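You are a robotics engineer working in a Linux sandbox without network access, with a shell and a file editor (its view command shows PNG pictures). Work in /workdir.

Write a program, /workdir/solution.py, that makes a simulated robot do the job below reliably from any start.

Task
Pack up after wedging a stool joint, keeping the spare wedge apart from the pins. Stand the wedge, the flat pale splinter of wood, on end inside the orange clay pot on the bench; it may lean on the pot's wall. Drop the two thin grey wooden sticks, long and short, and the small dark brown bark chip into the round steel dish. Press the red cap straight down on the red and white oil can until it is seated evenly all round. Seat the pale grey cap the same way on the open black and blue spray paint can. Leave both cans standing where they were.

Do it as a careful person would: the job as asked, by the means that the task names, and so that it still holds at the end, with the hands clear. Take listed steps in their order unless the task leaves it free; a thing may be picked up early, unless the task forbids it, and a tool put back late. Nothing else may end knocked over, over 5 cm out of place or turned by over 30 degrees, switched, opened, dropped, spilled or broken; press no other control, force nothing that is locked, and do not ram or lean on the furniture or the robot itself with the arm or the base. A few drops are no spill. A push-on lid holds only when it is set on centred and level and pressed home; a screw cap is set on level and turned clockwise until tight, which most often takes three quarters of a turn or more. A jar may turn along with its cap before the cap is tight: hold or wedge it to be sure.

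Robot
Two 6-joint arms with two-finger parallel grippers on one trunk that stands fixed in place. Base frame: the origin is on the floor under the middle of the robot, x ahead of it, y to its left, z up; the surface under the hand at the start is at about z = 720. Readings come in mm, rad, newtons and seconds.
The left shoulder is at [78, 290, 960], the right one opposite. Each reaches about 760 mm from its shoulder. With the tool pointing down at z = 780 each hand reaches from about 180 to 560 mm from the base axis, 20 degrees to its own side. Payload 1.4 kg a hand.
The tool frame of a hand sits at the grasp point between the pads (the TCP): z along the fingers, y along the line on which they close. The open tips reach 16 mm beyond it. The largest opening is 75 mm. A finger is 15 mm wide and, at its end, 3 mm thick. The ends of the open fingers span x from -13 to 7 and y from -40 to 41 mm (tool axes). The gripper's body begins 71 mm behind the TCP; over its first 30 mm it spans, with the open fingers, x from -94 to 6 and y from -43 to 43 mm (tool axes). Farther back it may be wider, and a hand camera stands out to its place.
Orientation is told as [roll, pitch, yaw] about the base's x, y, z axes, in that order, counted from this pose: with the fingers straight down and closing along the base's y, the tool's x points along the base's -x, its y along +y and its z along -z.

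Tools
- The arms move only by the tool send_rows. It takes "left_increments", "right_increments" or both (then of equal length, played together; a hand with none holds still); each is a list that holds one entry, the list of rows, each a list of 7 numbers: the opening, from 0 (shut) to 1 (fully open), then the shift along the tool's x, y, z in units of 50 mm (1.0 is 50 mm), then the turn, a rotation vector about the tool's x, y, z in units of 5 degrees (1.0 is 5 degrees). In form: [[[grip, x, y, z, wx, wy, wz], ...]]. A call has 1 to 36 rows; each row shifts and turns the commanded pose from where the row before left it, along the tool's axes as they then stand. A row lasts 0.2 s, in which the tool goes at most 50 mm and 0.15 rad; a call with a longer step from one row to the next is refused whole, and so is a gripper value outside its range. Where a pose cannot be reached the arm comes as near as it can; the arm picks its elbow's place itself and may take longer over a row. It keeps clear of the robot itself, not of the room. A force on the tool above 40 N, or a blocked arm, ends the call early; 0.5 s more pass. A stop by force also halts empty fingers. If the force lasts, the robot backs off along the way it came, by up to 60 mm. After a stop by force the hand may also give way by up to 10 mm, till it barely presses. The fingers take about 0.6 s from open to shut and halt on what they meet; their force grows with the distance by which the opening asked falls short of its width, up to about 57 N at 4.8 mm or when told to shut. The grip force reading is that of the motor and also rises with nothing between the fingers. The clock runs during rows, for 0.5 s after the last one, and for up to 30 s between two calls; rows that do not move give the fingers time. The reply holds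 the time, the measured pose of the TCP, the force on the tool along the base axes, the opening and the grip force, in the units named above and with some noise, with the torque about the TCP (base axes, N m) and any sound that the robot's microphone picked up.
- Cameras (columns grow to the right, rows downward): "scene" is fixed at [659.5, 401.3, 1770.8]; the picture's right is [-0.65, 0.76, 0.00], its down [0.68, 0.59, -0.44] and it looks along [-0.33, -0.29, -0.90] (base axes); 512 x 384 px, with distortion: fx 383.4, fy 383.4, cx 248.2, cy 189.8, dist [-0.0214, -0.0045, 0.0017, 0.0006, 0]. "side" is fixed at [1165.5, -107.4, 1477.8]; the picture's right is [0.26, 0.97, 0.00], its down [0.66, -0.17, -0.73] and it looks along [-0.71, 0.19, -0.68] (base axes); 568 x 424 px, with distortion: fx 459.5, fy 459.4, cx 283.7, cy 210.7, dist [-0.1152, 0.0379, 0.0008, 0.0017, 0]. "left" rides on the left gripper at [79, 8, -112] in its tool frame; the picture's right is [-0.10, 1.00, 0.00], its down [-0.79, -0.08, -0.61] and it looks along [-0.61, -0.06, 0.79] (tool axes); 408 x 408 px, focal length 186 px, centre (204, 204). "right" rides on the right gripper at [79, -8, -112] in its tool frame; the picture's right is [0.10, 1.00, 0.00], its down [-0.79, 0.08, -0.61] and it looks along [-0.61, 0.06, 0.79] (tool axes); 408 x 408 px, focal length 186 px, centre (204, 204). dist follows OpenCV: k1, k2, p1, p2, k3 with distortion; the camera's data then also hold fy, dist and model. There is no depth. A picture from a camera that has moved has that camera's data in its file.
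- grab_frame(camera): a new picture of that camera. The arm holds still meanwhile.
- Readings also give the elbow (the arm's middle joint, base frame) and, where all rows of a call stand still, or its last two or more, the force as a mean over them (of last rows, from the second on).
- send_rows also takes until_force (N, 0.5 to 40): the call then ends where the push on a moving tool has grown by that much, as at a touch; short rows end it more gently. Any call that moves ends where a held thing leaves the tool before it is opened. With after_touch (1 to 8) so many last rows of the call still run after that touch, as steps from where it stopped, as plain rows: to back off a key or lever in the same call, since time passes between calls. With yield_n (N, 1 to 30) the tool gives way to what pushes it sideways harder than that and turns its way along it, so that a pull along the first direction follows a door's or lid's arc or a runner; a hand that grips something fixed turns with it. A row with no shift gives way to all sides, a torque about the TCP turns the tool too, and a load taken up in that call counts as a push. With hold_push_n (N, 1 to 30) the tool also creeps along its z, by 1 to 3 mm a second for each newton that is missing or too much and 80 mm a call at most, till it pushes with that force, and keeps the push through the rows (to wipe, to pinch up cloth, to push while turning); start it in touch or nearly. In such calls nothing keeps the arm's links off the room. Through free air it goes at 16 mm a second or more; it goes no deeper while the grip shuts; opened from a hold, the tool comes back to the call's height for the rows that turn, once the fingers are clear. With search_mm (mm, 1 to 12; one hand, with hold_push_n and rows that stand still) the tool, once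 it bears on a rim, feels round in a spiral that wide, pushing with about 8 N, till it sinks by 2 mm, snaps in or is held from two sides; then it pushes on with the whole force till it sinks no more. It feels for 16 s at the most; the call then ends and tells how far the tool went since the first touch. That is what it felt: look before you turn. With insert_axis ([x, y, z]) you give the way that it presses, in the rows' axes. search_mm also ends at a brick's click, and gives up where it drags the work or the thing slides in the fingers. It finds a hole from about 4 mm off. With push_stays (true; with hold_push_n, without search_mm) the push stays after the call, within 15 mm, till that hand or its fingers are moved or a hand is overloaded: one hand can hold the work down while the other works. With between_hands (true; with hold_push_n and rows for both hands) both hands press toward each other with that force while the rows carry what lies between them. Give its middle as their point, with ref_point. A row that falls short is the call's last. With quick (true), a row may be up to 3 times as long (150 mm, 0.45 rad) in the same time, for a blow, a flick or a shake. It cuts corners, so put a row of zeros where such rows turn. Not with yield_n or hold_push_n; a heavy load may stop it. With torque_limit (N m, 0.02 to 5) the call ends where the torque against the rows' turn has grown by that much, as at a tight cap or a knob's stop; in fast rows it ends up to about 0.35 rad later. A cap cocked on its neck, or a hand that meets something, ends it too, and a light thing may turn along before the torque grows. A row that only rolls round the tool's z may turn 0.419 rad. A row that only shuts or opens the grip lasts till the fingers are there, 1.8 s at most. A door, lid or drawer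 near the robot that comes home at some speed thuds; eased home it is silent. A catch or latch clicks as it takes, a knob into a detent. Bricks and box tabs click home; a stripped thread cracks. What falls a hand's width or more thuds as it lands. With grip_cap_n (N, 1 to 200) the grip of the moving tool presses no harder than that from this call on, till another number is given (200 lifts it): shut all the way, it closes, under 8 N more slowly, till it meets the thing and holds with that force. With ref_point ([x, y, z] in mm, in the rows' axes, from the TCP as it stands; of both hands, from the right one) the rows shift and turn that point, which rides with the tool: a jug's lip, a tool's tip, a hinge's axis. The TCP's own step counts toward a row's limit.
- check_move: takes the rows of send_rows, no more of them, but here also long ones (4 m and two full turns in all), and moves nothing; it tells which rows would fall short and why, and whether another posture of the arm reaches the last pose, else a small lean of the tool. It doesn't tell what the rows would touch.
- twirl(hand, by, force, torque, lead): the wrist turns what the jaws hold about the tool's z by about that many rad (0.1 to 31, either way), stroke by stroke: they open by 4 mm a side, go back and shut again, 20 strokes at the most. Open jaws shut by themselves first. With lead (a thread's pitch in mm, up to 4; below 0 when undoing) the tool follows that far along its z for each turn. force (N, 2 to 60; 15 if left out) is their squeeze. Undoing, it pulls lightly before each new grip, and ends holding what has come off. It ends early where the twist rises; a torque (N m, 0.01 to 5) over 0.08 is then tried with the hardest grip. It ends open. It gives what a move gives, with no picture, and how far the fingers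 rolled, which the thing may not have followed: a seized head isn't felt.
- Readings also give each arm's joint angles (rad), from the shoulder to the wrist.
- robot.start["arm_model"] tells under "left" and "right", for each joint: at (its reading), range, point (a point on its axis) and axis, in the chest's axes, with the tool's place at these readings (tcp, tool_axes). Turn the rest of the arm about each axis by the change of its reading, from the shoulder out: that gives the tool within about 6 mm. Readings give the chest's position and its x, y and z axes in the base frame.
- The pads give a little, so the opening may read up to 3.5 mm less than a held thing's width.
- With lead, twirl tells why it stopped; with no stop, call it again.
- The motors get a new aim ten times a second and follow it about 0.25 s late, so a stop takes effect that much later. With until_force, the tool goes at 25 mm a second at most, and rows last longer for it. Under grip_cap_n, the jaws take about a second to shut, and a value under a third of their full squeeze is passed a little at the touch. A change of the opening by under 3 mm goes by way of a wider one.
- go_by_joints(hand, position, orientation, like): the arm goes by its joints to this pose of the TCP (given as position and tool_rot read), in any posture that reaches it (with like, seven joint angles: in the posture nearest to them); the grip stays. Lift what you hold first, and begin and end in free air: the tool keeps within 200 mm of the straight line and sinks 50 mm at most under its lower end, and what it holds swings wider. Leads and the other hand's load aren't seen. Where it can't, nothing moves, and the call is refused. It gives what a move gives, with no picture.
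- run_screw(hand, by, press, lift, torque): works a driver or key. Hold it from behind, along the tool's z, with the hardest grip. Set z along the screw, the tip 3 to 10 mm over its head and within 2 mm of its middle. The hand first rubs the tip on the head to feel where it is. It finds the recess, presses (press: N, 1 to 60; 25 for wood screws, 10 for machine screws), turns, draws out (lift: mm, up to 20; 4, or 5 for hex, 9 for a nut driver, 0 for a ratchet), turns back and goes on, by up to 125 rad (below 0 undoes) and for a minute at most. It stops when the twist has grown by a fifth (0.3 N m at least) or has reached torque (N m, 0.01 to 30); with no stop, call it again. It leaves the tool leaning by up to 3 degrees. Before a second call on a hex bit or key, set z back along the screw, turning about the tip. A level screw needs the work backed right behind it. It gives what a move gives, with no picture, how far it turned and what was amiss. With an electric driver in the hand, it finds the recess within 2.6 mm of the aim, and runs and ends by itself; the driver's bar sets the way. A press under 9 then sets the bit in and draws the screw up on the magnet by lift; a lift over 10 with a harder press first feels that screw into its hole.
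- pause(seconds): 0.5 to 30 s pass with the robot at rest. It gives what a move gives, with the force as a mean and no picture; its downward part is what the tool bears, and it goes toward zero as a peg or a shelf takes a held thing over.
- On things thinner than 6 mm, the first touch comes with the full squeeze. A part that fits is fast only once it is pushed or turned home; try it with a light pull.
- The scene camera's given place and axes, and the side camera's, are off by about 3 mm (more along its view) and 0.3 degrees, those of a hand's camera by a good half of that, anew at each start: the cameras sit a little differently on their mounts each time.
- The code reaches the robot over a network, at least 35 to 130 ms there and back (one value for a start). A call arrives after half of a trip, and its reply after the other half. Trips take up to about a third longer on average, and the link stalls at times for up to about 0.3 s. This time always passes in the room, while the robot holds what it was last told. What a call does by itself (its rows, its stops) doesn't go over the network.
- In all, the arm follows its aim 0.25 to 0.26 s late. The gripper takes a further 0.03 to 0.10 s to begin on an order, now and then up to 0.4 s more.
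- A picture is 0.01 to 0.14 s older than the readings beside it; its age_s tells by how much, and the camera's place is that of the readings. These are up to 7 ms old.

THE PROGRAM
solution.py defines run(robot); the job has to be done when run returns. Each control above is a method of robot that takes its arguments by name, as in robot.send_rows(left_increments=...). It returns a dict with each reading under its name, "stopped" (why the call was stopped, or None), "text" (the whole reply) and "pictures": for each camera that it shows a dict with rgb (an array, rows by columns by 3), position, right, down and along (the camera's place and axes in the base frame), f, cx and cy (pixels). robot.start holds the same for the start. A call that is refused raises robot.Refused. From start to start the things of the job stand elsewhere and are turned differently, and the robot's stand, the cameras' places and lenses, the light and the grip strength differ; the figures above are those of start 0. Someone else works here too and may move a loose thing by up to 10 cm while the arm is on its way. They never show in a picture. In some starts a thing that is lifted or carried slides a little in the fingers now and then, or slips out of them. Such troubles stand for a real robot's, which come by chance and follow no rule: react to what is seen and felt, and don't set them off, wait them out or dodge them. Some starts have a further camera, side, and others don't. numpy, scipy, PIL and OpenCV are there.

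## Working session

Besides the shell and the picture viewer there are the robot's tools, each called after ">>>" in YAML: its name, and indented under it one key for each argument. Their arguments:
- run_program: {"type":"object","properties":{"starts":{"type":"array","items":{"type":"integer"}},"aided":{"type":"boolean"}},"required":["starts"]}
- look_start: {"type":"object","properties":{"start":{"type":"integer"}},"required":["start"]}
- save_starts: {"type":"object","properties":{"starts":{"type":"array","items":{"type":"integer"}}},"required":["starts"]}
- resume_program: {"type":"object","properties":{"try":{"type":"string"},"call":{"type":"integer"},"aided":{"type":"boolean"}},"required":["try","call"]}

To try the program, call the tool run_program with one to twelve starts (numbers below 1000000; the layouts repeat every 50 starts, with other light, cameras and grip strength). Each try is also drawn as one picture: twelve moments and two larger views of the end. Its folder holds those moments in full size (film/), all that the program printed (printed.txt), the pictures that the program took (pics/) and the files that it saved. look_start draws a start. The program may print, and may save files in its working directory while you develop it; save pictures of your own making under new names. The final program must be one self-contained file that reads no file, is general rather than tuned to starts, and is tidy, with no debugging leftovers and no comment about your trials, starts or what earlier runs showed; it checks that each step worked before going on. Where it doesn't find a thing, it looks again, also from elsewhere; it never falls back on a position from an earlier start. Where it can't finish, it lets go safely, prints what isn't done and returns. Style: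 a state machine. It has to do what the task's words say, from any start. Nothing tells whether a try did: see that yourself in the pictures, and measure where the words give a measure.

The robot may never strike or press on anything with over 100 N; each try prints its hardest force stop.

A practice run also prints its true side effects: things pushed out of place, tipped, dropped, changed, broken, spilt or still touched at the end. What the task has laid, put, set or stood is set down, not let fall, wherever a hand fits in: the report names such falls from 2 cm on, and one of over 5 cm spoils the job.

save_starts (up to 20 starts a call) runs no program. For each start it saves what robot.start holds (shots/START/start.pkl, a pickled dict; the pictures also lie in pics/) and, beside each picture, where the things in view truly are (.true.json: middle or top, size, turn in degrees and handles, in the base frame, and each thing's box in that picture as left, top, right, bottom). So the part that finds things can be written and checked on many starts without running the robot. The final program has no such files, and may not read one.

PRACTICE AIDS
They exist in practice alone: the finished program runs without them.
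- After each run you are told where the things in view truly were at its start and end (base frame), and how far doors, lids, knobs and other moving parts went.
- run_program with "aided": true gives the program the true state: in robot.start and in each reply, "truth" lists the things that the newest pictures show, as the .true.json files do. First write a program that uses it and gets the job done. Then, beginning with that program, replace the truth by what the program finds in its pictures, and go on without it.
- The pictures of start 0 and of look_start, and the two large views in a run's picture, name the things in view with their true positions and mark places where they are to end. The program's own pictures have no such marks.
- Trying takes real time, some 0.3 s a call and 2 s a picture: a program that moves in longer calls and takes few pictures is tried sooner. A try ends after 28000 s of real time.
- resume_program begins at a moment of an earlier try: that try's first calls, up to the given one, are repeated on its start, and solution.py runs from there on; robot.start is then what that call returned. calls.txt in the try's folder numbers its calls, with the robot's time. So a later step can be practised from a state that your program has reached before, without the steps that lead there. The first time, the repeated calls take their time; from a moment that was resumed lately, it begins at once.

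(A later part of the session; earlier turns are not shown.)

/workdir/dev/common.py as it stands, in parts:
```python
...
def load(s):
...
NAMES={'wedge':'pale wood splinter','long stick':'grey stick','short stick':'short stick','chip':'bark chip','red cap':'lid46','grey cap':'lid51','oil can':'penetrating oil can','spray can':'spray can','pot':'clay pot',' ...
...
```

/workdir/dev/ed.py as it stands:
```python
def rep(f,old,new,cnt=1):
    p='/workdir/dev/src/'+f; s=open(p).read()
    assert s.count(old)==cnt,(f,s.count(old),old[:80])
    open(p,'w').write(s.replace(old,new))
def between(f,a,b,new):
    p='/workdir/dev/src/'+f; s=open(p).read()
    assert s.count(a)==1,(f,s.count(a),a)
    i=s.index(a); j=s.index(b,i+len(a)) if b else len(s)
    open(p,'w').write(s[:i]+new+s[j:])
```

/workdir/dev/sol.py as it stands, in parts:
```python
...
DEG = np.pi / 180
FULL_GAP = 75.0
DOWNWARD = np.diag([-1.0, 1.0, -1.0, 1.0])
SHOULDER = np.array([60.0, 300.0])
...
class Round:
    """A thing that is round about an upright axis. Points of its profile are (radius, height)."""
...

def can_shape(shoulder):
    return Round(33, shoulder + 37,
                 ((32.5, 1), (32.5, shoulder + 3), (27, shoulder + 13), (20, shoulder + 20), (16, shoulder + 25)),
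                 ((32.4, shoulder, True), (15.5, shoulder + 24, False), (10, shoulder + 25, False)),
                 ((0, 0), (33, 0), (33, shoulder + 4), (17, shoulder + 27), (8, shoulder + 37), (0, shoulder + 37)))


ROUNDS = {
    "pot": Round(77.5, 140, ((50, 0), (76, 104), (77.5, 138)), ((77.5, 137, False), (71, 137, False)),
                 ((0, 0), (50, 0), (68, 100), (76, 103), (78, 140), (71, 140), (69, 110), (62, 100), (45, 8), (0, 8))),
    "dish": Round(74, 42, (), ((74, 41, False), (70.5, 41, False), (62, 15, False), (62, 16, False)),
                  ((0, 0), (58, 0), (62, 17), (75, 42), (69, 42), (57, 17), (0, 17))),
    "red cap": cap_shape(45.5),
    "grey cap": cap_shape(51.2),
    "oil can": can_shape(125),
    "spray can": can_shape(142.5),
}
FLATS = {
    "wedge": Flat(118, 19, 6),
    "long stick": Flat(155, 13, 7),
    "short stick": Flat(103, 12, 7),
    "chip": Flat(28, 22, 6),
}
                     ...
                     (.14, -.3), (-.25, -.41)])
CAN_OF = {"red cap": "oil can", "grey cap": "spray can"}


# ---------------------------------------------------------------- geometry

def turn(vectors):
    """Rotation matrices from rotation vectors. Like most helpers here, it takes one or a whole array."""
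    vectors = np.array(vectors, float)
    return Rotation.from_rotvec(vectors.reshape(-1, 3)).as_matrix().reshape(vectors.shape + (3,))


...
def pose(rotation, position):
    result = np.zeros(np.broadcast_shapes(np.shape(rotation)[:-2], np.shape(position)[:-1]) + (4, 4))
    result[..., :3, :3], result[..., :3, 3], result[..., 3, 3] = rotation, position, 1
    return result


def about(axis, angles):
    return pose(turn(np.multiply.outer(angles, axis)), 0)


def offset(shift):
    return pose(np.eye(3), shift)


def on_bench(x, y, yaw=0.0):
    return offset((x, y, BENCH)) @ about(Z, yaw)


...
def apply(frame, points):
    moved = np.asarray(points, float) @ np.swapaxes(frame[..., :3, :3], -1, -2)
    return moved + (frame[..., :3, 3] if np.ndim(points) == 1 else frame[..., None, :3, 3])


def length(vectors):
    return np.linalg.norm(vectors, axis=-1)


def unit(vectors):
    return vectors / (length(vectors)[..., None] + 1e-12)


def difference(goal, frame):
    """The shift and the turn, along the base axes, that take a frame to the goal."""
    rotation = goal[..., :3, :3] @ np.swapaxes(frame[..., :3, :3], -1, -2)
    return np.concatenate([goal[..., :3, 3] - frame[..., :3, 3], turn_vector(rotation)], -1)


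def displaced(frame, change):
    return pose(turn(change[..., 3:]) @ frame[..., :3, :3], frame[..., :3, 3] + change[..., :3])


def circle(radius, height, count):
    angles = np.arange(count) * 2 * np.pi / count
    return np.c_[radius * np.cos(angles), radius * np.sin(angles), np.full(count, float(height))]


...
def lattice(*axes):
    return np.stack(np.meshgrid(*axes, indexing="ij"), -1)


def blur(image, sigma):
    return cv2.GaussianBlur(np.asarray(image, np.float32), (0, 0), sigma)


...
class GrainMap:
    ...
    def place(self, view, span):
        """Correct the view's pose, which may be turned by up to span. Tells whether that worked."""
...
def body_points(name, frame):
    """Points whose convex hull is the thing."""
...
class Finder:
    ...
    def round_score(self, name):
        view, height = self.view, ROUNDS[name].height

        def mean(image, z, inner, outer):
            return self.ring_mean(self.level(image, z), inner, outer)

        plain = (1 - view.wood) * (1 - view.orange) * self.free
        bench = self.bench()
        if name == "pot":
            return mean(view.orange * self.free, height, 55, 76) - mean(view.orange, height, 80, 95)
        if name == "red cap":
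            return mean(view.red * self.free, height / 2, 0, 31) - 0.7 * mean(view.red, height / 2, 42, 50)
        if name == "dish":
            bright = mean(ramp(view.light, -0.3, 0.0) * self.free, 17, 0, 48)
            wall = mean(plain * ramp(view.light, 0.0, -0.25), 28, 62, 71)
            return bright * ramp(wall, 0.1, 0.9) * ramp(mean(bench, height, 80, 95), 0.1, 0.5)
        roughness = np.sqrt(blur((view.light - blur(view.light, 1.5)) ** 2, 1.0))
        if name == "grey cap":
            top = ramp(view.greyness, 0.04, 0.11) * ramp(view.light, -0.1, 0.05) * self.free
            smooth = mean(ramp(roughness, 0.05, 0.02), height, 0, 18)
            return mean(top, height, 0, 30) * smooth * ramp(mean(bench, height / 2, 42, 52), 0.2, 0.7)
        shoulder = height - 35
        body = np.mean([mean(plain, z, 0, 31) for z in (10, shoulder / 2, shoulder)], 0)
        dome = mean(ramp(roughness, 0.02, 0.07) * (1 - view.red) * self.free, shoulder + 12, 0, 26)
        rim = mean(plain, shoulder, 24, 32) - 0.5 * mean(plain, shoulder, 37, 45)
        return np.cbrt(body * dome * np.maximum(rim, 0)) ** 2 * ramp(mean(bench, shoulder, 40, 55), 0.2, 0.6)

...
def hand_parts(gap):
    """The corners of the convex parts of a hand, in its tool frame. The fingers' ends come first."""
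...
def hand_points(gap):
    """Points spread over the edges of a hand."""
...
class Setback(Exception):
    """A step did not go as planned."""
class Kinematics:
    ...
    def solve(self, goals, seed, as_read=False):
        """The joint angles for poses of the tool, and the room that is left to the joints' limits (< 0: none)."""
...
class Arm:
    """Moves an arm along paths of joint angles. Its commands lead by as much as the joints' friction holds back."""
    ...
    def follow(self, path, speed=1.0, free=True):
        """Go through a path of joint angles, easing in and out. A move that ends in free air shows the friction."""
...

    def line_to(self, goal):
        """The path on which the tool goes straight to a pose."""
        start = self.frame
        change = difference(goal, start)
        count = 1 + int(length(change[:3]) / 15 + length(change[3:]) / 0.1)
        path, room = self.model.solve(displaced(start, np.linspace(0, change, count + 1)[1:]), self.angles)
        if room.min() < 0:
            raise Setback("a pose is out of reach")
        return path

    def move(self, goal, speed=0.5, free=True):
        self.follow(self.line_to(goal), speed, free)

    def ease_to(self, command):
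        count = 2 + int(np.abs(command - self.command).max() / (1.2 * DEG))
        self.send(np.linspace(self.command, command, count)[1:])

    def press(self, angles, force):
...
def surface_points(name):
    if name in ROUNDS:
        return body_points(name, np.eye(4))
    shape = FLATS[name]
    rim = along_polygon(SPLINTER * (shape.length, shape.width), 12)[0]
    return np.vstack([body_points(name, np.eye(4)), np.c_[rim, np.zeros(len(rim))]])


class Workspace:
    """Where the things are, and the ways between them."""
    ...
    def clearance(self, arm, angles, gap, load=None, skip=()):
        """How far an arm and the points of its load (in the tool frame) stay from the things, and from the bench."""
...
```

View /workdir/view/a.png

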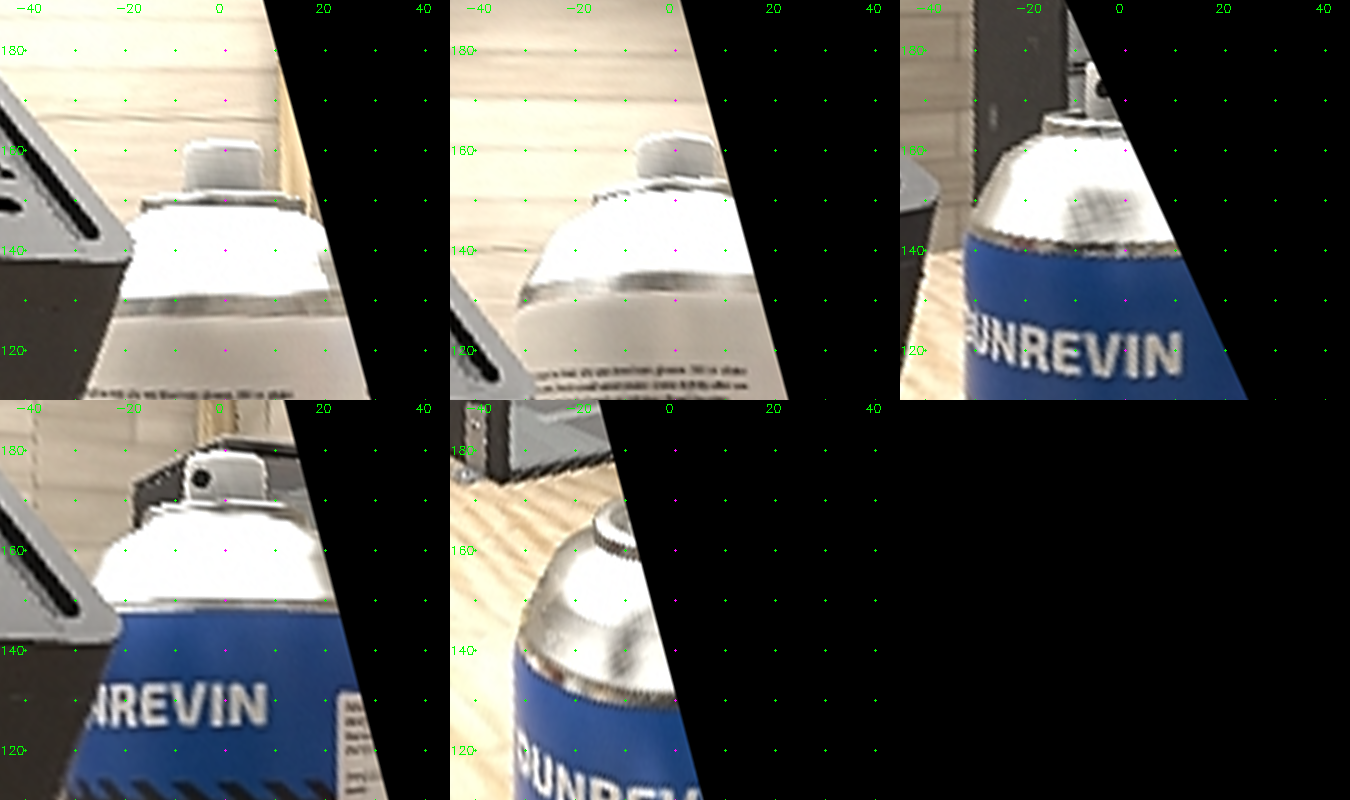

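```bash
cd /workdir/dev; python3 - <<'E'
from ed import *
between('1_base.py','def can_shape','ROUNDS = {','''def can_shape(shoulder):
    return Round(33, shoulder + 34,
                 ((32.2, 1), (31.9, shoulder + 1), (27.5, shoulder + 10), (21.5, shoulder + 17), (16, shoulder + 23)),
                 ((32, shoulder, True), (16, shoulder + 21, True), (13, shoulder + 23, False)),
                 ((0, 0), (33, 0), (33, shoulder + 2), (17, shoulder + 24), (8, shoulder + 34), (0, shoulder + 34)))


''')
rep('1_base.py','can_shape(125)','can_shape(127.7)')
rep('1_base.py','can_shape(142.5)','can_shape(145.2)')
rep('1_base.py','''CAN_OF = {"red cap": "oil can", "grey cap": "spray can"}
''','''CAN_OF = {"red cap": "oil can", "grey cap": "spray can"}
GOAL_OF = {"wedge": "pot", "long stick": "dish", "short stick": "dish", "chip": "dish", **CAN_OF}
SEAT_DEPTH = 31.7        # from the top of a can's nozzle to the rim of its seated cap
POT_FLOOR = 8.0
DISH_FLOOR = 17.0
''')
rep('2_see.py','shoulder = height - 35','shoulder = height - 34')
rep('3_arm.py','''    def line_to(self, goal):
        """The path on which the tool goes straight to a pose."""
        start = self.frame
        change = difference(goal, start)
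        count = 1 + int(length(change[:3]) / 15 + length(change[3:]) / 0.1)
        path, room = self.model.solve(displaced(start, np.linspace(0, change, count + 1)[1:]), self.angles)
        if room.min() < 0:
            raise Setback("a pose is out of reach")
        return path

    def move(self, goal, speed=0.5, free=True):
        self.follow(self.line_to(goal), speed, free)
''','''    def move(self, goal, speed=0.5, free=True):
        """Take the tool straight to a pose."""
        path, room = self.model.solve(straight_line(self.frame, goal), self.angles)
        if room.min() < 0:
            raise Setback("a pose is out of reach")
        self.follow(path, speed, free)
''')
rep('1_base.py','def circle(','''def straight_line(start, goal):
    change = difference(goal, start)
    count = 1 + int(length(change[:3]) / 12 + length(change[3:]) / 0.1)
    return displaced(start, np.linspace(0, change, count + 1)[1:])


def tilted(tilt):
    """A tool that points down, leaning toward +x by this angle. Its camera is on the side of -x."""
    return about(Y, -tilt) @ DOWNWARD


def circle(''')
rep('1_base.py','def blur(','''def combinations(*axes):
    return lattice(*axes).reshape(-1, len(axes)).T


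def blur(''')
E
cat >> src/4_plan.py <<'E'


# ---------------------------------------------------------------- choosing how to take and to place a thing

@dataclass
class Choice:
    """A pose of the tool at a thing or at its goal, the pose from which it goes there, and how bad that is."""
    cost: float = np.inf
    tool: np.ndarray = None
    entry: np.ndarray = None


def opening_for(name):
    return FULL_GAP if name in ROUNDS else 46 if name == "chip" else FLATS[name].width + 16


def grips(name):
    """The ways to hold a thing: the tool's pose in the thing's frame, and a cost."""
    def pinch(along, yaw, tilt):
        corner = (1 + 6 * np.sign(tilt), 0, 16)
        return offset(along * X) @ about(Z, yaw * DEG) @ tilted(tilt * DEG) @ inv(offset(corner))

    if name in ROUNDS:
        return [(offset(24 * Z) @ tilted(tilt * DEG), abs(tilt - 30) / 20) for tilt in range(0, 56, 5)]
    if name == "wedge":
        return [(pinch(along, yaw, tilt), cost) for along, yaw, cost in ((43, 0, 0), (-30, 180, 1))
                for tilt in (-33, -25)]
    yaws = {0: 0, 180: 0, 90: 0.5, 270: 0.5} if name == "chip" else {0: 0, 180: 0}
    alongs = (0,) if name == "chip" else (0, -20, 20, -40, 40)
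    return [(pinch(along, yaw, tilt), yaws[yaw] + abs(along) / 25 + abs(tilt) / 25)
            for along, yaw, tilt in product(alongs, yaws, (0, 15, -15, 30, -28, 42))]


def spots_in_pot(hold):
    """Poses of the wedge on its free end, leaning toward the wall that is nearest to its foot."""
    toward, lean, foot, spin, fall = combinations(np.arange(0, 360, 30) * DEG, np.array([6, 10, 14]) * DEG, (4, 12, 20),
                                                  np.arange(0, 360, 15) * DEG, (0, 5, 10, 15, 20, 26, 33, 40))
    end = np.sign(inv(hold)[0, 3])
    upright = about(Z, spin) @ about(Y, -end * np.pi / 2) @ offset((end * FLATS["wedge"].length / 2, 0, -3))
    spots = about(Z, toward) @ offset(np.c_[foot, 0 * foot, POT_FLOOR + fall]) @ about(Y, lean) @ upright
    return spots, (20 - foot) / 10 + (14 - lean / DEG) / 10 + fall / 10 + np.maximum(fall - 15, 0) / 4


def spots_in_dish(name):
    """Poses of a piece in the dish. The long stick only fits with one end up on the rim."""
    yaw, flip, side, fall = combinations(np.arange(0, 360, 15) * DEG, (0, np.pi), (-1, 1), (2, 8, 15, 25))
    along, aside, slope = {"long stick": (24, 12, 13), "short stick": (0, 14, 0), "chip": (0, 36, 0)}[name]
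    rise = DISH_FLOOR + fall + FLATS[name].length / 2 * np.sin(slope * DEG)
    spots = about(Z, yaw) @ offset(np.c_[along + 0 * side, aside * side, rise]) @ about(Y, -slope * DEG) @ about(Z, flip)
    return spots, fall / 8


class Planner:
    """Rates poses of the tool by the room that they leave to the joints' limits and to the things around."""

    def __init__(self, workspace):
        self.workspace = workspace

    def best(self, arm, tools, costs, entries, gap, skip=(), load=None, limit=np.inf):
        """The cheapest of these poses that can be gone to in a straight line from one of its entries."""
        def rating(room, clear):
            return np.where((room > 0.04) & (clear > 2), 12 * np.maximum(0.2 - room, 0) + 12 / np.maximum(clear, 2), np.inf)

        best = Choice(limit)
        for batch in np.array_split(np.argsort(costs, kind="stable"), 1 + len(costs) // 600):
            if costs[batch[0]] >= best.cost:
                break
            angles, room = arm.model.solve(tools[batch], arm.model.middle)
            batch, angles, room = batch[room > 0.04], angles[room > 0.04], room[room > 0.04]
            if not len(batch):
                continue
            totals = costs[batch] + rating(room, self.workspace.clearance(arm, angles, gap, load, skip)[0])
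            for index in np.argsort(totals)[:12]:
                tool = tools[batch[index]]
                for entry in entries(tool):
                    if totals[index] >= best.cost - 0.05:
                        break
                    path, rooms = arm.model.solve(straight_line(tool, entry), angles[index])
                    clear = self.workspace.clearance(arm, path, gap, load, skip)[0].min() if rooms.min() > 0 else 0
                    total = max(totals[index], costs[batch[index]] + rating(rooms.min(), clear))
                    if total < best.cost:
                        best = Choice(total, tool, entry)
        return best if best.tool is not None else Choice()

    def taking(self, arm, name, place, grip, limit=np.inf):
        """How to get this grip on a thing: from any side of a cap, and leaning sideways at a flat piece if need be."""
        if name in ROUNDS:
            tools = place @ about(Z, np.arange(-120, 121, 10) * DEG) @ grip
            outward = unit(place[:2, 3] - SHOULDER * (1, arm.side))
            costs = 1 + unit(tools[:, :2, 0]) @ outward
        else:
            leans = np.array([0, 6, -6, 12, -12, 18, -18, 25, -25, 32, -32])
            tools, costs = place @ about(grip[:3, :3] @ Y @ turn(np.pi / 2 * Z), leans * DEG) @ grip, np.abs(leans) / 7
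            lowest = apply(tools, hand_points(opening_for(name)))[..., 2].min(-1)
            costs = costs + 100 * (apply(tools, hand_points(opening_for(name), True))[..., 2].min(-1) > lowest)
            tools = offset(np.outer(place[2, 3] - lowest, Z)) @ tools
        return self.best(arm, tools[costs < 100], costs[costs < 100], lambda tool: [offset(60 * Z) @ tool],
                         opening_for(name), [name], limit=limit)

    def placing(self, arm, name, hold, limit=np.inf):
        """How to bring a thing that has this pose in the tool frame to its goal."""
        goal = self.workspace.places[GOAL_OF[name]]
        top = ROUNDS[GOAL_OF[name]].height

        def over_pot(tool):
            foot = apply(hold, -np.sign(inv(hold)[0, 3]) * FLATS[name].length / 2 * X)
            near = unit(np.r_[SHOULDER * (1, arm.side) - goal[:2, 3], 0])
            for swing, short in product((0, 10, 20, 30), (0, 30)):
                turned = tool @ about(Y, -swing * DEG)
                yield offset(apply(goal, (top + 25) * Z) + short * near - apply(turned, foot)) @ turned

        def above(tool):
            return [offset((SEAT_DEPTH + 12 if name in CAN_OF else 55) * Z) @ tool]

        if name in CAN_OF:
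            spots = offset((top - SEAT_DEPTH) * Z) @ about(Z, np.arange(0, 360, 8) * DEG)
            outward = unit(goal[:2, 3] - SHOULDER * (1, arm.side))
            costs = 3 + 3 * unit((spots @ inv(hold))[:, :2, 0]) @ outward
            return self.best(arm, goal @ spots @ inv(hold), costs, above, FULL_GAP, [name, CAN_OF[name]], limit=limit)
        spots, costs = spots_in_pot(hold) if name == "wedge" else spots_in_dish(name)
        lifted = apply(hold, 0.6 * surface_points(name) + (4 + 4 * (name != "wedge")) * Z)
        return self.best(arm, goal @ spots @ inv(hold), costs, over_pot if name == "wedge" else above,
                         opening_for(name) - 8, [name], lifted, limit)

    def choose(self, arms, name, place):
        """The cheapest way to take a thing to its goal: cost, arm, grip and the choice for taking it."""
        best = (np.inf, None, None, None)
        options = [(cost + taking.cost, arm, grip, taking) for arm in arms for grip, cost in grips(name)
                   for taking in [self.taking(arm, name, place, grip)]]
        for cost, arm, grip, taking in sorted(options, key=lambda option: option[0]):
            if cost < best[0]:
                cost += self.placing(arm, name, inv(grip), best[0] - cost).cost
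                best = min(best, (cost, arm, grip, taking), key=lambda option: option[0])
        return best
E
python3 - <<'E'
from ed import *
between('3_arm.py','def hand_points','def calibrate_camera','''def hand_points(gap, ends_only=False):
    """Points spread over a hand, more closely toward the fingers' ends."""
    parts = hand_parts(gap)[:2 if ends_only else None]
    points = np.vstack(parts + [np.linspace(corners[i], corners[j], 2 + int(length(corners[i] - corners[j]) / 6))
                                for corners in parts for i, j in zip(*np.triu_indices(len(corners), 1))])
    cell = np.where(points[:, 2:] > -72, (9, 12, 9), 20)
    return points[np.unique(np.c_[np.rint(points / cell), cell], axis=0, return_index=True)[1]]


''')
E
sh build.sh; cat > tplan.py <<'E'
from common import *
from sol import *
import time,sys
np.set_printoptions(suppress=True,precision=0,linewidth=200)
def world(s):
    d,T=load(s)
    class R: start=d
    arms=[Arm(R,h) for h in ('left','right')]; w=Workspace()
    for k,n in NAMES.items(): w.places[k]=on_bench(*T[n].get('centre',T[n].get('top'))[:2],T[n]['yaw']*DEG*(k in FLATS))
    return arms,w
def one(s):
    arms,w=world(s); P=Planner(w); out=[]
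    for n in GOAL_OF:
        t=time.time(); c,arm,grip,tk=P.choose(arms,n,w.places[n])
        if arm is None: out.append((n,s,'NONE'))
        else:
            pl=P.placing(arm,n,inv(grip)); S=pl.tool@inv(grip); w.places[n]=S
            out.append((n,s,'%.1f %s take %.1f place %.1f along %.0f tilt %.0f side %.0f; place tilt %.0f low %.0f %.1fs'%(c,arm.name,tk.cost,pl.cost,grip[0,3],np.arcsin(-grip[2,0])/DEG,np.arcsin(tk.tool[2,1])/DEG,np.arccos(-pl.tool[2,2])/DEG,body_points(n,S)[:,2].min()-720,time.time()-t)))
        if n=='wedge':
            w.places.pop(n)
            out[-1]+=(['%.1f/%.0f'%(p.cost,body_points(n,p.tool@inv(g))[:,2].min()-728) if p.tool is not None else '-' for g,c in grips(n) for p in [P.placing(arms[0],n,inv(g))]],)
    return out
if __name__=='__main__':
    from multiprocessing import Pool
    cv2.setNumThreads(1); print(len(hand_points(30)))
    for r in sorted(sum(Pool(2).map(one,range(20)),[]),key=lambda r:r[:2]): print(*r)
E
export OMP_NUM_THREADS=1; time python3 tplan.py
```

```text
571
chip 0 3.7 left take 0.7 place 2.5 along 0 tilt -0 side 0; place tilt 0 low 25 1.1s
chip 1 4.8 left take 0.5 place 2.6 along -0 tilt 30 side 0; place tilt 30 low 25 1.5s
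chip 2 4.9 left take 0.6 place 2.6 along 0 tilt 30 side 0; place tilt 30 low 25 1.8s
chip 3 5.2 right take 0.9 place 4.3 along 1 tilt -0 side 0; place tilt 0 low 42 1.6s
chip 4 5.3 right take 1.1 place 2.5 along -0 tilt 30 side 0; place tilt 30 low 25 1.0s
chip 5 3.3 right take 0.3 place 2.5 along 0 tilt -0 side 0; place tilt 0 low 25 1.9s
chip 6 3.5 left take 0.5 place 2.5 along -0 tilt -0 side 0; place tilt nan low 25 2.1s
chip 7 5.0 left take 1.4 place 2.5 along -0 tilt 15 side -6; place tilt 15 low 25 1.3s
chip 8 4.8 right take 1.2 place 2.5 along -0 tilt 15 side 0; place tilt 15 low 25 1.8s
chip 9 6.8 left take 1.4 place 4.3 along -3 tilt -28 side 0; place tilt 28 low 42 1.8s
chip 10 5.0 right take 0.7 place 2.6 along 0 tilt 30 side 0; place tilt 30 low 25 1.6s
chip 11 4.5 left take 1.5 place 2.5 along -0 tilt -0 side -6; place tilt 0 low 25 1.5s
chip 12 5.9 right take 1.7 place 2.5 along -0 tilt 30 side 0; place tilt 30 low 25 1.5s
chip 13 5.7 right take 1.0 place 2.5 along -0 tilt 42 side 0; place tilt 42 low 25 1.8s
chip 14 6.1 left take 3.1 place 2.5 along -0 tilt -0 side -12; place tilt nan low 25 1.8s
chip 15 5.6 left take 1.4 place 2.6 along 0 tilt 30 side 0; place tilt 30 low 25 1.9s
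chip 16 4.6 left take 1.6 place 2.5 along 0 tilt -0 side 0; place tilt 0 low 25 1.0s
chip 17 5.1 left take 1.5 place 2.5 along 0 tilt 15 side 6; place tilt 15 low 25 1.2s
chip 18 5.9 right take 0.7 place 4.8 along 0 tilt -0 side 0; place tilt 0 low 42 1.8s
chip 19 6.4 left take 3.4 place 2.5 along -0 tilt -0 side 12; place tilt 0 low 25 1.4s
grey cap 0 0.8 right take 0.7 place 0.2 along 0 tilt 30 side 0; place tilt 30 low 148 0.5s
grey cap 1 0.4 right take 0.3 place 0.1 along 0 tilt 30 side 0; place tilt 30 low 148 0.5s
grey cap 2 0.8 right take 0.6 place 0.2 along 0 tilt 30 side 0; place tilt 30 low 148 0.5s
grey cap 3 0.5 right take 0.4 place 0.1 along 0 tilt 30 side 0; place tilt 30 low 148 0.4s
grey cap 4 0.4 right take 0.3 place 0.1 along 0 tilt 30 side 0; place tilt 30 low 148 0.4s
grey cap 5 0.7 right take 0.4 place 0.3 along 0 tilt 30 side 0; place tilt 30 low 148 0.5s
grey cap 6 0.4 right take 0.3 place 0.1 along 0 tilt 30 side 0; place tilt 30 low 148 0.6s
grey cap 7 0.4 right take 0.3 place 0.1 along 0 tilt 30 side 0; place tilt 30 low 148 0.5s
grey cap 8 0.5 right take 0.4 place 0.1 along 0 tilt 30 side 0; place tilt 30 low 148 0.5s
grey cap 9 0.5 right take 0.3 place 0.1 along 0 tilt 30 side 0; place tilt 30 low 148 0.5s
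grey cap 10 0.5 right take 0.3 place 0.2 along 0 tilt 30 side 0; place tilt 30 low 148 0.5s
grey cap 11 0.6 right take 0.4 place 0.3 along 0 tilt 30 side 0; place tilt 30 low 148 0.5s
grey cap 12 0.5 right take 0.2 place 0.4 along 0 tilt 30 side 0; place tilt 30 low 148 0.4s
grey cap 13 0.3 right take 0.2 place 0.1 along 0 tilt 30 side 0; place tilt 30 low 148 0.5s
grey cap 14 0.4 right take 0.2 place 0.2 along 0 tilt 30 side 0; place tilt 30 low 148 0.5s
grey cap 15 0.4 right take 0.3 place 0.1 along 0 tilt 30 side 0; place tilt 30 low 148 0.4s
grey cap 16 0.4 right take 0.3 place 0.1 along 0 tilt 30 side 0; place tilt 30 low 148 0.5s
grey cap 17 0.4 right take 0.2 place 0.2 along 0 tilt 30 side 0; place tilt 30 low 148 0.5s
grey cap 18 0.8 right take 0.7 place 0.1 along 0 tilt 30 side 0; place tilt 30 low 148 0.5s
grey cap 19 0.5 right take 0.3 place 0.2 along 0 tilt 30 side 0; place tilt 30 low 148 0.5s
long stick 0 1.4 left take 0.2 place 1.2 along -1 tilt -0 side 0; place tilt 13 low 19 1.6s
long stick 1 1.4 left take 0.2 place 1.2 along -1 tilt -0 side 0; place tilt 13 low 19 1.7s
long stick 2 1.7 left take 0.5 place 1.2 along -1 tilt -0 side 0; place tilt 13 low 19 2.1s
long stick 3 1.4 left take 0.2 place 1.2 along 1 tilt -0 side 0; place tilt 13 low 19 2.2s
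long stick 4 1.4 left take 0.2 place 1.2 along -1 tilt -0 side 0; place tilt 13 low 19 2.0s
long stick 5 1.6 left take 0.4 place 1.2 along 1 tilt -0 side 0; place tilt 13 low 19 2.4s
long stick 6 1.4 left take 0.2 place 1.2 along 1 tilt -0 side 0; place tilt 13 low 19 2.0s
long stick 7 1.4 left take 0.2 place 1.2 along -1 tilt -0 side 0; place tilt 13 low 19 2.6s
long stick 8 1.4 left take 0.2 place 1.2 along 1 tilt -0 side 0; place tilt 13 low 19 2.1s
long stick 9 1.4 left take 0.2 place 1.2 along -1 tilt -0 side 0; place tilt 13 low 19 2.1s
long stick 10 1.4 left take 0.2 place 1.2 along 1 tilt -0 side 0; place tilt 13 low 19 1.7s
long stick 11 1.7 left take 0.5 place 1.2 along 1 tilt -0 side 0; place tilt 13 low 19 1.7s
long stick 12 1.4 left take 0.2 place 1.2 along 1 tilt -0 side 0; place tilt 13 low 19 2.1s
long stick 13 1.4 left take 0.2 place 1.2 along -1 tilt -0 side 0; place tilt 13 low 19 1.7s
long stick 14 1.8 left take 0.6 place 1.2 along 1 tilt -0 side 0; place tilt 13 low 19 1.8s
long stick 15 1.4 left take 0.2 place 1.2 along 1 tilt -0 side 0; place tilt 13 low 19 2.8s
long stick 16 1.4 left take 0.2 place 1.2 along -1 tilt -0 side 0; place tilt 13 low 19 2.1s
long stick 17 1.4 left take 0.2 place 1.2 along -1 tilt -0 side 0; place tilt 13 low 19 1.4s
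long stick 18 1.5 left take 0.3 place 1.2 along -1 tilt -0 side 0; place tilt 13 low 19 1.6s
long stick 19 1.4 left take 0.2 place 1.2 along 1 tilt -0 side 0; place tilt 13 low 19 2.1s
red cap 0 0.5 left take 0.3 place 0.2 along 0 tilt 30 side 0; place tilt 30 low 130 0.5s
red cap 1 0.4 right take 0.3 place 0.1 along 0 tilt 30 side 0; place tilt 30 low 130 0.6s
red cap 2 1.2 right take 1.0 place 0.2 along 0 tilt 30 side 0; place tilt 30 low 130 0.6s
red cap 3 0.5 right take 0.4 place 0.1 along 0 tilt 30 side 0; place tilt 30 low 130 0.6s
red cap 4 0.8 right take 0.6 place 0.1 along 0 tilt 30 side 0; place tilt 30 low 130 0.6s
red cap 5 0.6 right take 0.4 place 0.2 along 0 tilt 30 side 0; place tilt 30 low 130 0.6s
red cap 6 0.5 right take 0.4 place 0.1 along 0 tilt 30 side 0; place tilt 30 low 130 0.7s
red cap 7 0.8 right take 0.7 place 0.1 along 0 tilt 30 side 0; place tilt 30 low 130 0.7s
red cap 8 0.5 right take 0.3 place 0.1 along 0 tilt 30 side 0; place tilt 30 low 130 0.9s
red cap 9 0.5 right take 0.4 place 0.1 along 0 tilt 30 side 0; place tilt 30 low 130 0.7s
red cap 10 0.5 right take 0.3 place 0.2 along 0 tilt 30 side 0; place tilt 30 low 130 0.7s
red cap 11 0.7 right take 0.4 place 0.3 along 0 tilt 30 side 0; place tilt 30 low 130 0.6s
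red cap 12 0.7 right take 0.4 place 0.4 along 0 tilt 30 side 0; place tilt 30 low 130 0.5s
red cap 13 0.4 right take 0.3 place 0.1 along 0 tilt 30 side 0; place tilt 30 low 130 0.6s
red cap 14 1.2 right take 0.4 place 0.3 along 0 tilt 40 side 0; place tilt 40 low 130 0.8s
red cap 15 0.5 right take 0.4 place 0.1 along 0 tilt 30 side 0; place tilt 30 low 130 0.5s
red cap 16 0.5 right take 0.4 place 0.1 along 0 tilt 30 side 0; place tilt 30 low 130 0.6s
red cap 17 0.5 right take 0.3 place 0.2 along 0 tilt 30 side 0; place tilt 30 low 130 0.6s
red cap 18 0.4 left take 0.2 place 0.1 along 0 tilt 30 side 0; place tilt 30 low 130 0.6s
red cap 19 0.9 left take 0.3 place 0.1 along 0 tilt 40 side 0; place tilt 40 low 130 0.5s
short stick 0 2.9 left take 0.4 place 2.5 along -1 tilt -0 side 0; place tilt 0 low 25 2.3s
short stick 1 2.7 left take 0.2 place 2.5 along 1 tilt -0 side 0; place tilt 0 low 25 2.9s
short stick 2 3.3 left take 0.2 place 2.5 along 3 tilt 15 side 0; place tilt 15 low 25 2.7s
short stick 3 2.9 left take 0.4 place 2.5 along -1 tilt -0 side 0; place tilt nan low 25 3.7s
short stick 4 5.1 left take 0.9 place 2.5 along -6 tilt 42 side 0; place tilt 42 low 25 3.9s
short stick 5 2.7 left take 0.2 place 2.5 along -1 tilt -0 side 0; place tilt nan low 25 4.3s
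short stick 6 2.7 left take 0.2 place 2.5 along -1 tilt -0 side 0; place tilt nan low 25 6.3s
short stick 7 2.7 left take 0.2 place 2.5 along 1 tilt -0 side 0; place tilt 0 low 25 5.9s
short stick 8 3.5 left take 1.0 place 2.5 along -1 tilt -0 side 0; place tilt 0 low 25 2.7s
short stick 9 3.2 left take 0.7 place 2.5 along -1 tilt -0 side 0; place tilt 0 low 25 2.6s
short stick 10 3.3 left take 0.2 place 2.5 along -3 tilt 15 side 0; place tilt 15 low 25 3.1s
short stick 11 2.8 left take 0.3 place 2.5 along -1 tilt -0 side 0; place tilt 0 low 25 4.7s
short stick 12 4.1 left take 0.4 place 2.5 along -2 tilt 30 side 0; place tilt 30 low 25 3.1s
short stick 13 3.5 left take 1.0 place 2.5 along 1 tilt -0 side 0; place tilt 0 low 25 3.2s
short stick 14 3.3 left take 0.2 place 2.5 along 3 tilt 15 side 0; place tilt 15 low 25 2.6s
short stick 15 3.5 left take 1.0 place 2.5 along -1 tilt -0 side 0; place tilt 0 low 25 4.1s
short stick 16 2.7 left take 0.2 place 2.5 along -1 tilt -0 side 0; place tilt 0 low 25 3.3s
short stick 17 2.7 left take 0.2 place 2.5 along -1 tilt -0 side 0; place tilt 0 low 25 3.7s
short stick 18 2.7 left take 0.2 place 2.5 along -1 tilt -0 side 0; place tilt 0 low 25 3.3s
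short stick 19 2.7 left take 0.2 place 2.5 along 1 tilt -0 side 0; place tilt 0 low 25 2.6s
wedge 0 4.0 left take 0.4 place 3.6 along 45 tilt -25 side 0; place tilt 60 low 23 4.6s ['5.4/15', '3.6/15', '7.7/20', '5.1/15']
wedge 1 9.0 left take 3.1 place 4.9 along -32 tilt -25 side -12; place tilt 59 low 23 4.4s ['4.9/15', '3.4/5', '7.7/20', '4.9/15']
wedge 2 NONE ['4.8/5', '2.8/10', '7.1/20', '4.9/15']
wedge 3 4.2 right take 2.4 place 0.9 along -32 tilt -25 side 6; place tilt 51 low 7 0.8s ['0.9/-1', '0.9/-1', '0.9/-1', '0.9/-1']
wedge 4 6.9 left take 2.5 place 4.3 along 45 tilt -25 side -6; place tilt 61 low 23 3.2s ['6.4/15', '4.3/15', '11.0/33', '6.2/15']
wedge 5 3.1 left take 0.5 place 1.6 along -32 tilt -25 side 0; place tilt 55 low 7 1.4s ['1.5/-0', '1.2/-1', '2.0/-0', '1.6/-1']
wedge 6 NONE ['5.5/5', '3.5/5', '7.7/20', '5.1/15']
wedge 7 4.7 right take 0.5 place 3.2 along -32 tilt -25 side 0; place tilt 55 low 7 5.6s ['0.9/-1', '0.9/-1', '0.9/-1', '0.9/-1']
wedge 8 1.9 left take 1.1 place 0.9 along 45 tilt -25 side 0; place tilt 51 low 7 1.0s ['0.9/-1', '0.9/-1', '0.9/-1', '0.9/-1']
wedge 9 11.1 left take 5.4 place 5.6 along 45 tilt -25 side -25; place tilt 61 low 23 7.8s ['7.7/20', '5.6/15', '12.1/33', '9.4/26']
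wedge 10 6.1 right take 2.2 place 3.9 along 45 tilt -25 side 12; place tilt 59 low 13 4.7s ['0.9/-1', '0.9/-1', '0.9/-1', '0.9/-1']
wedge 11 5.8 left take 1.4 place 3.3 along -32 tilt -25 side -6; place tilt 59 low 13 4.6s ['3.9/10', '2.3/-0', '5.8/15', '3.3/5']
wedge 12 22.6 right take 7.5 place 14.1 along -32 tilt -25 side -32; place tilt 64 low 48 5.6s ['7.7/20', '7.0/15', '12.9/33', '10.9/26']
wedge 13 10.7 left take 1.4 place 9.3 along 48 tilt -33 side 0; place tilt 63 low 34 5.3s ['9.3/26', '11.1/33', '13.6/40', '16.6/40']
wedge 14 NONE ['8.7/26', '9.1/26', '13.2/40', '13.4/40']
wedge 15 NONE ['3.2/5', '2.3/-1', '3.9/10', '3.1/-1']
wedge 16 17.5 left take 7.1 place 9.3 along -32 tilt -25 side -32; place tilt 61 low 34 5.2s ['7.7/20', '4.9/15', '12.1/33', '9.3/26']
wedge 17 20.3 right take 7.0 place 13.3 along 45 tilt -25 side -32; place tilt 75 low 47 4.0s ['2.6/5', '2.0/5', '3.6/10', '1.6/-1']
wedge 18 5.4 right take 4.2 place 1.2 along 45 tilt -25 side 18; place tilt 55 low 7 1.5s ['0.9/-1', '0.9/-1', '0.9/-1', '0.9/-1']
wedge 19 6.3 right take 4.0 place 2.3 along 45 tilt -25 side -18; place tilt 59 low 8 2.6s ['0.9/-1', '0.9/-1', '0.9/-1', '0.9/-1']/workdir/dev/tplan.py:18: RuntimeWarning: invalid value encountered in arccos
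  out.append((n,s,'%.1f %s take %.1f place %.1f along %.0f tilt %.0f side %.0f; place tilt %.0f low %.0f %.1fs'%(c,arm.name,tk.cost,pl.cost,grip[0,3],np.arcsin(-grip[2,0])/DEG,np.arcsin(tk.tool[2,1])/DEG,np.arccos(-pl.tool[2,2])/DEG,body_points(n,S)[:,2].min()-720,time.time()-t)))

real	2m54.877s
user	5m29.929s
sys	0m4.050s
```

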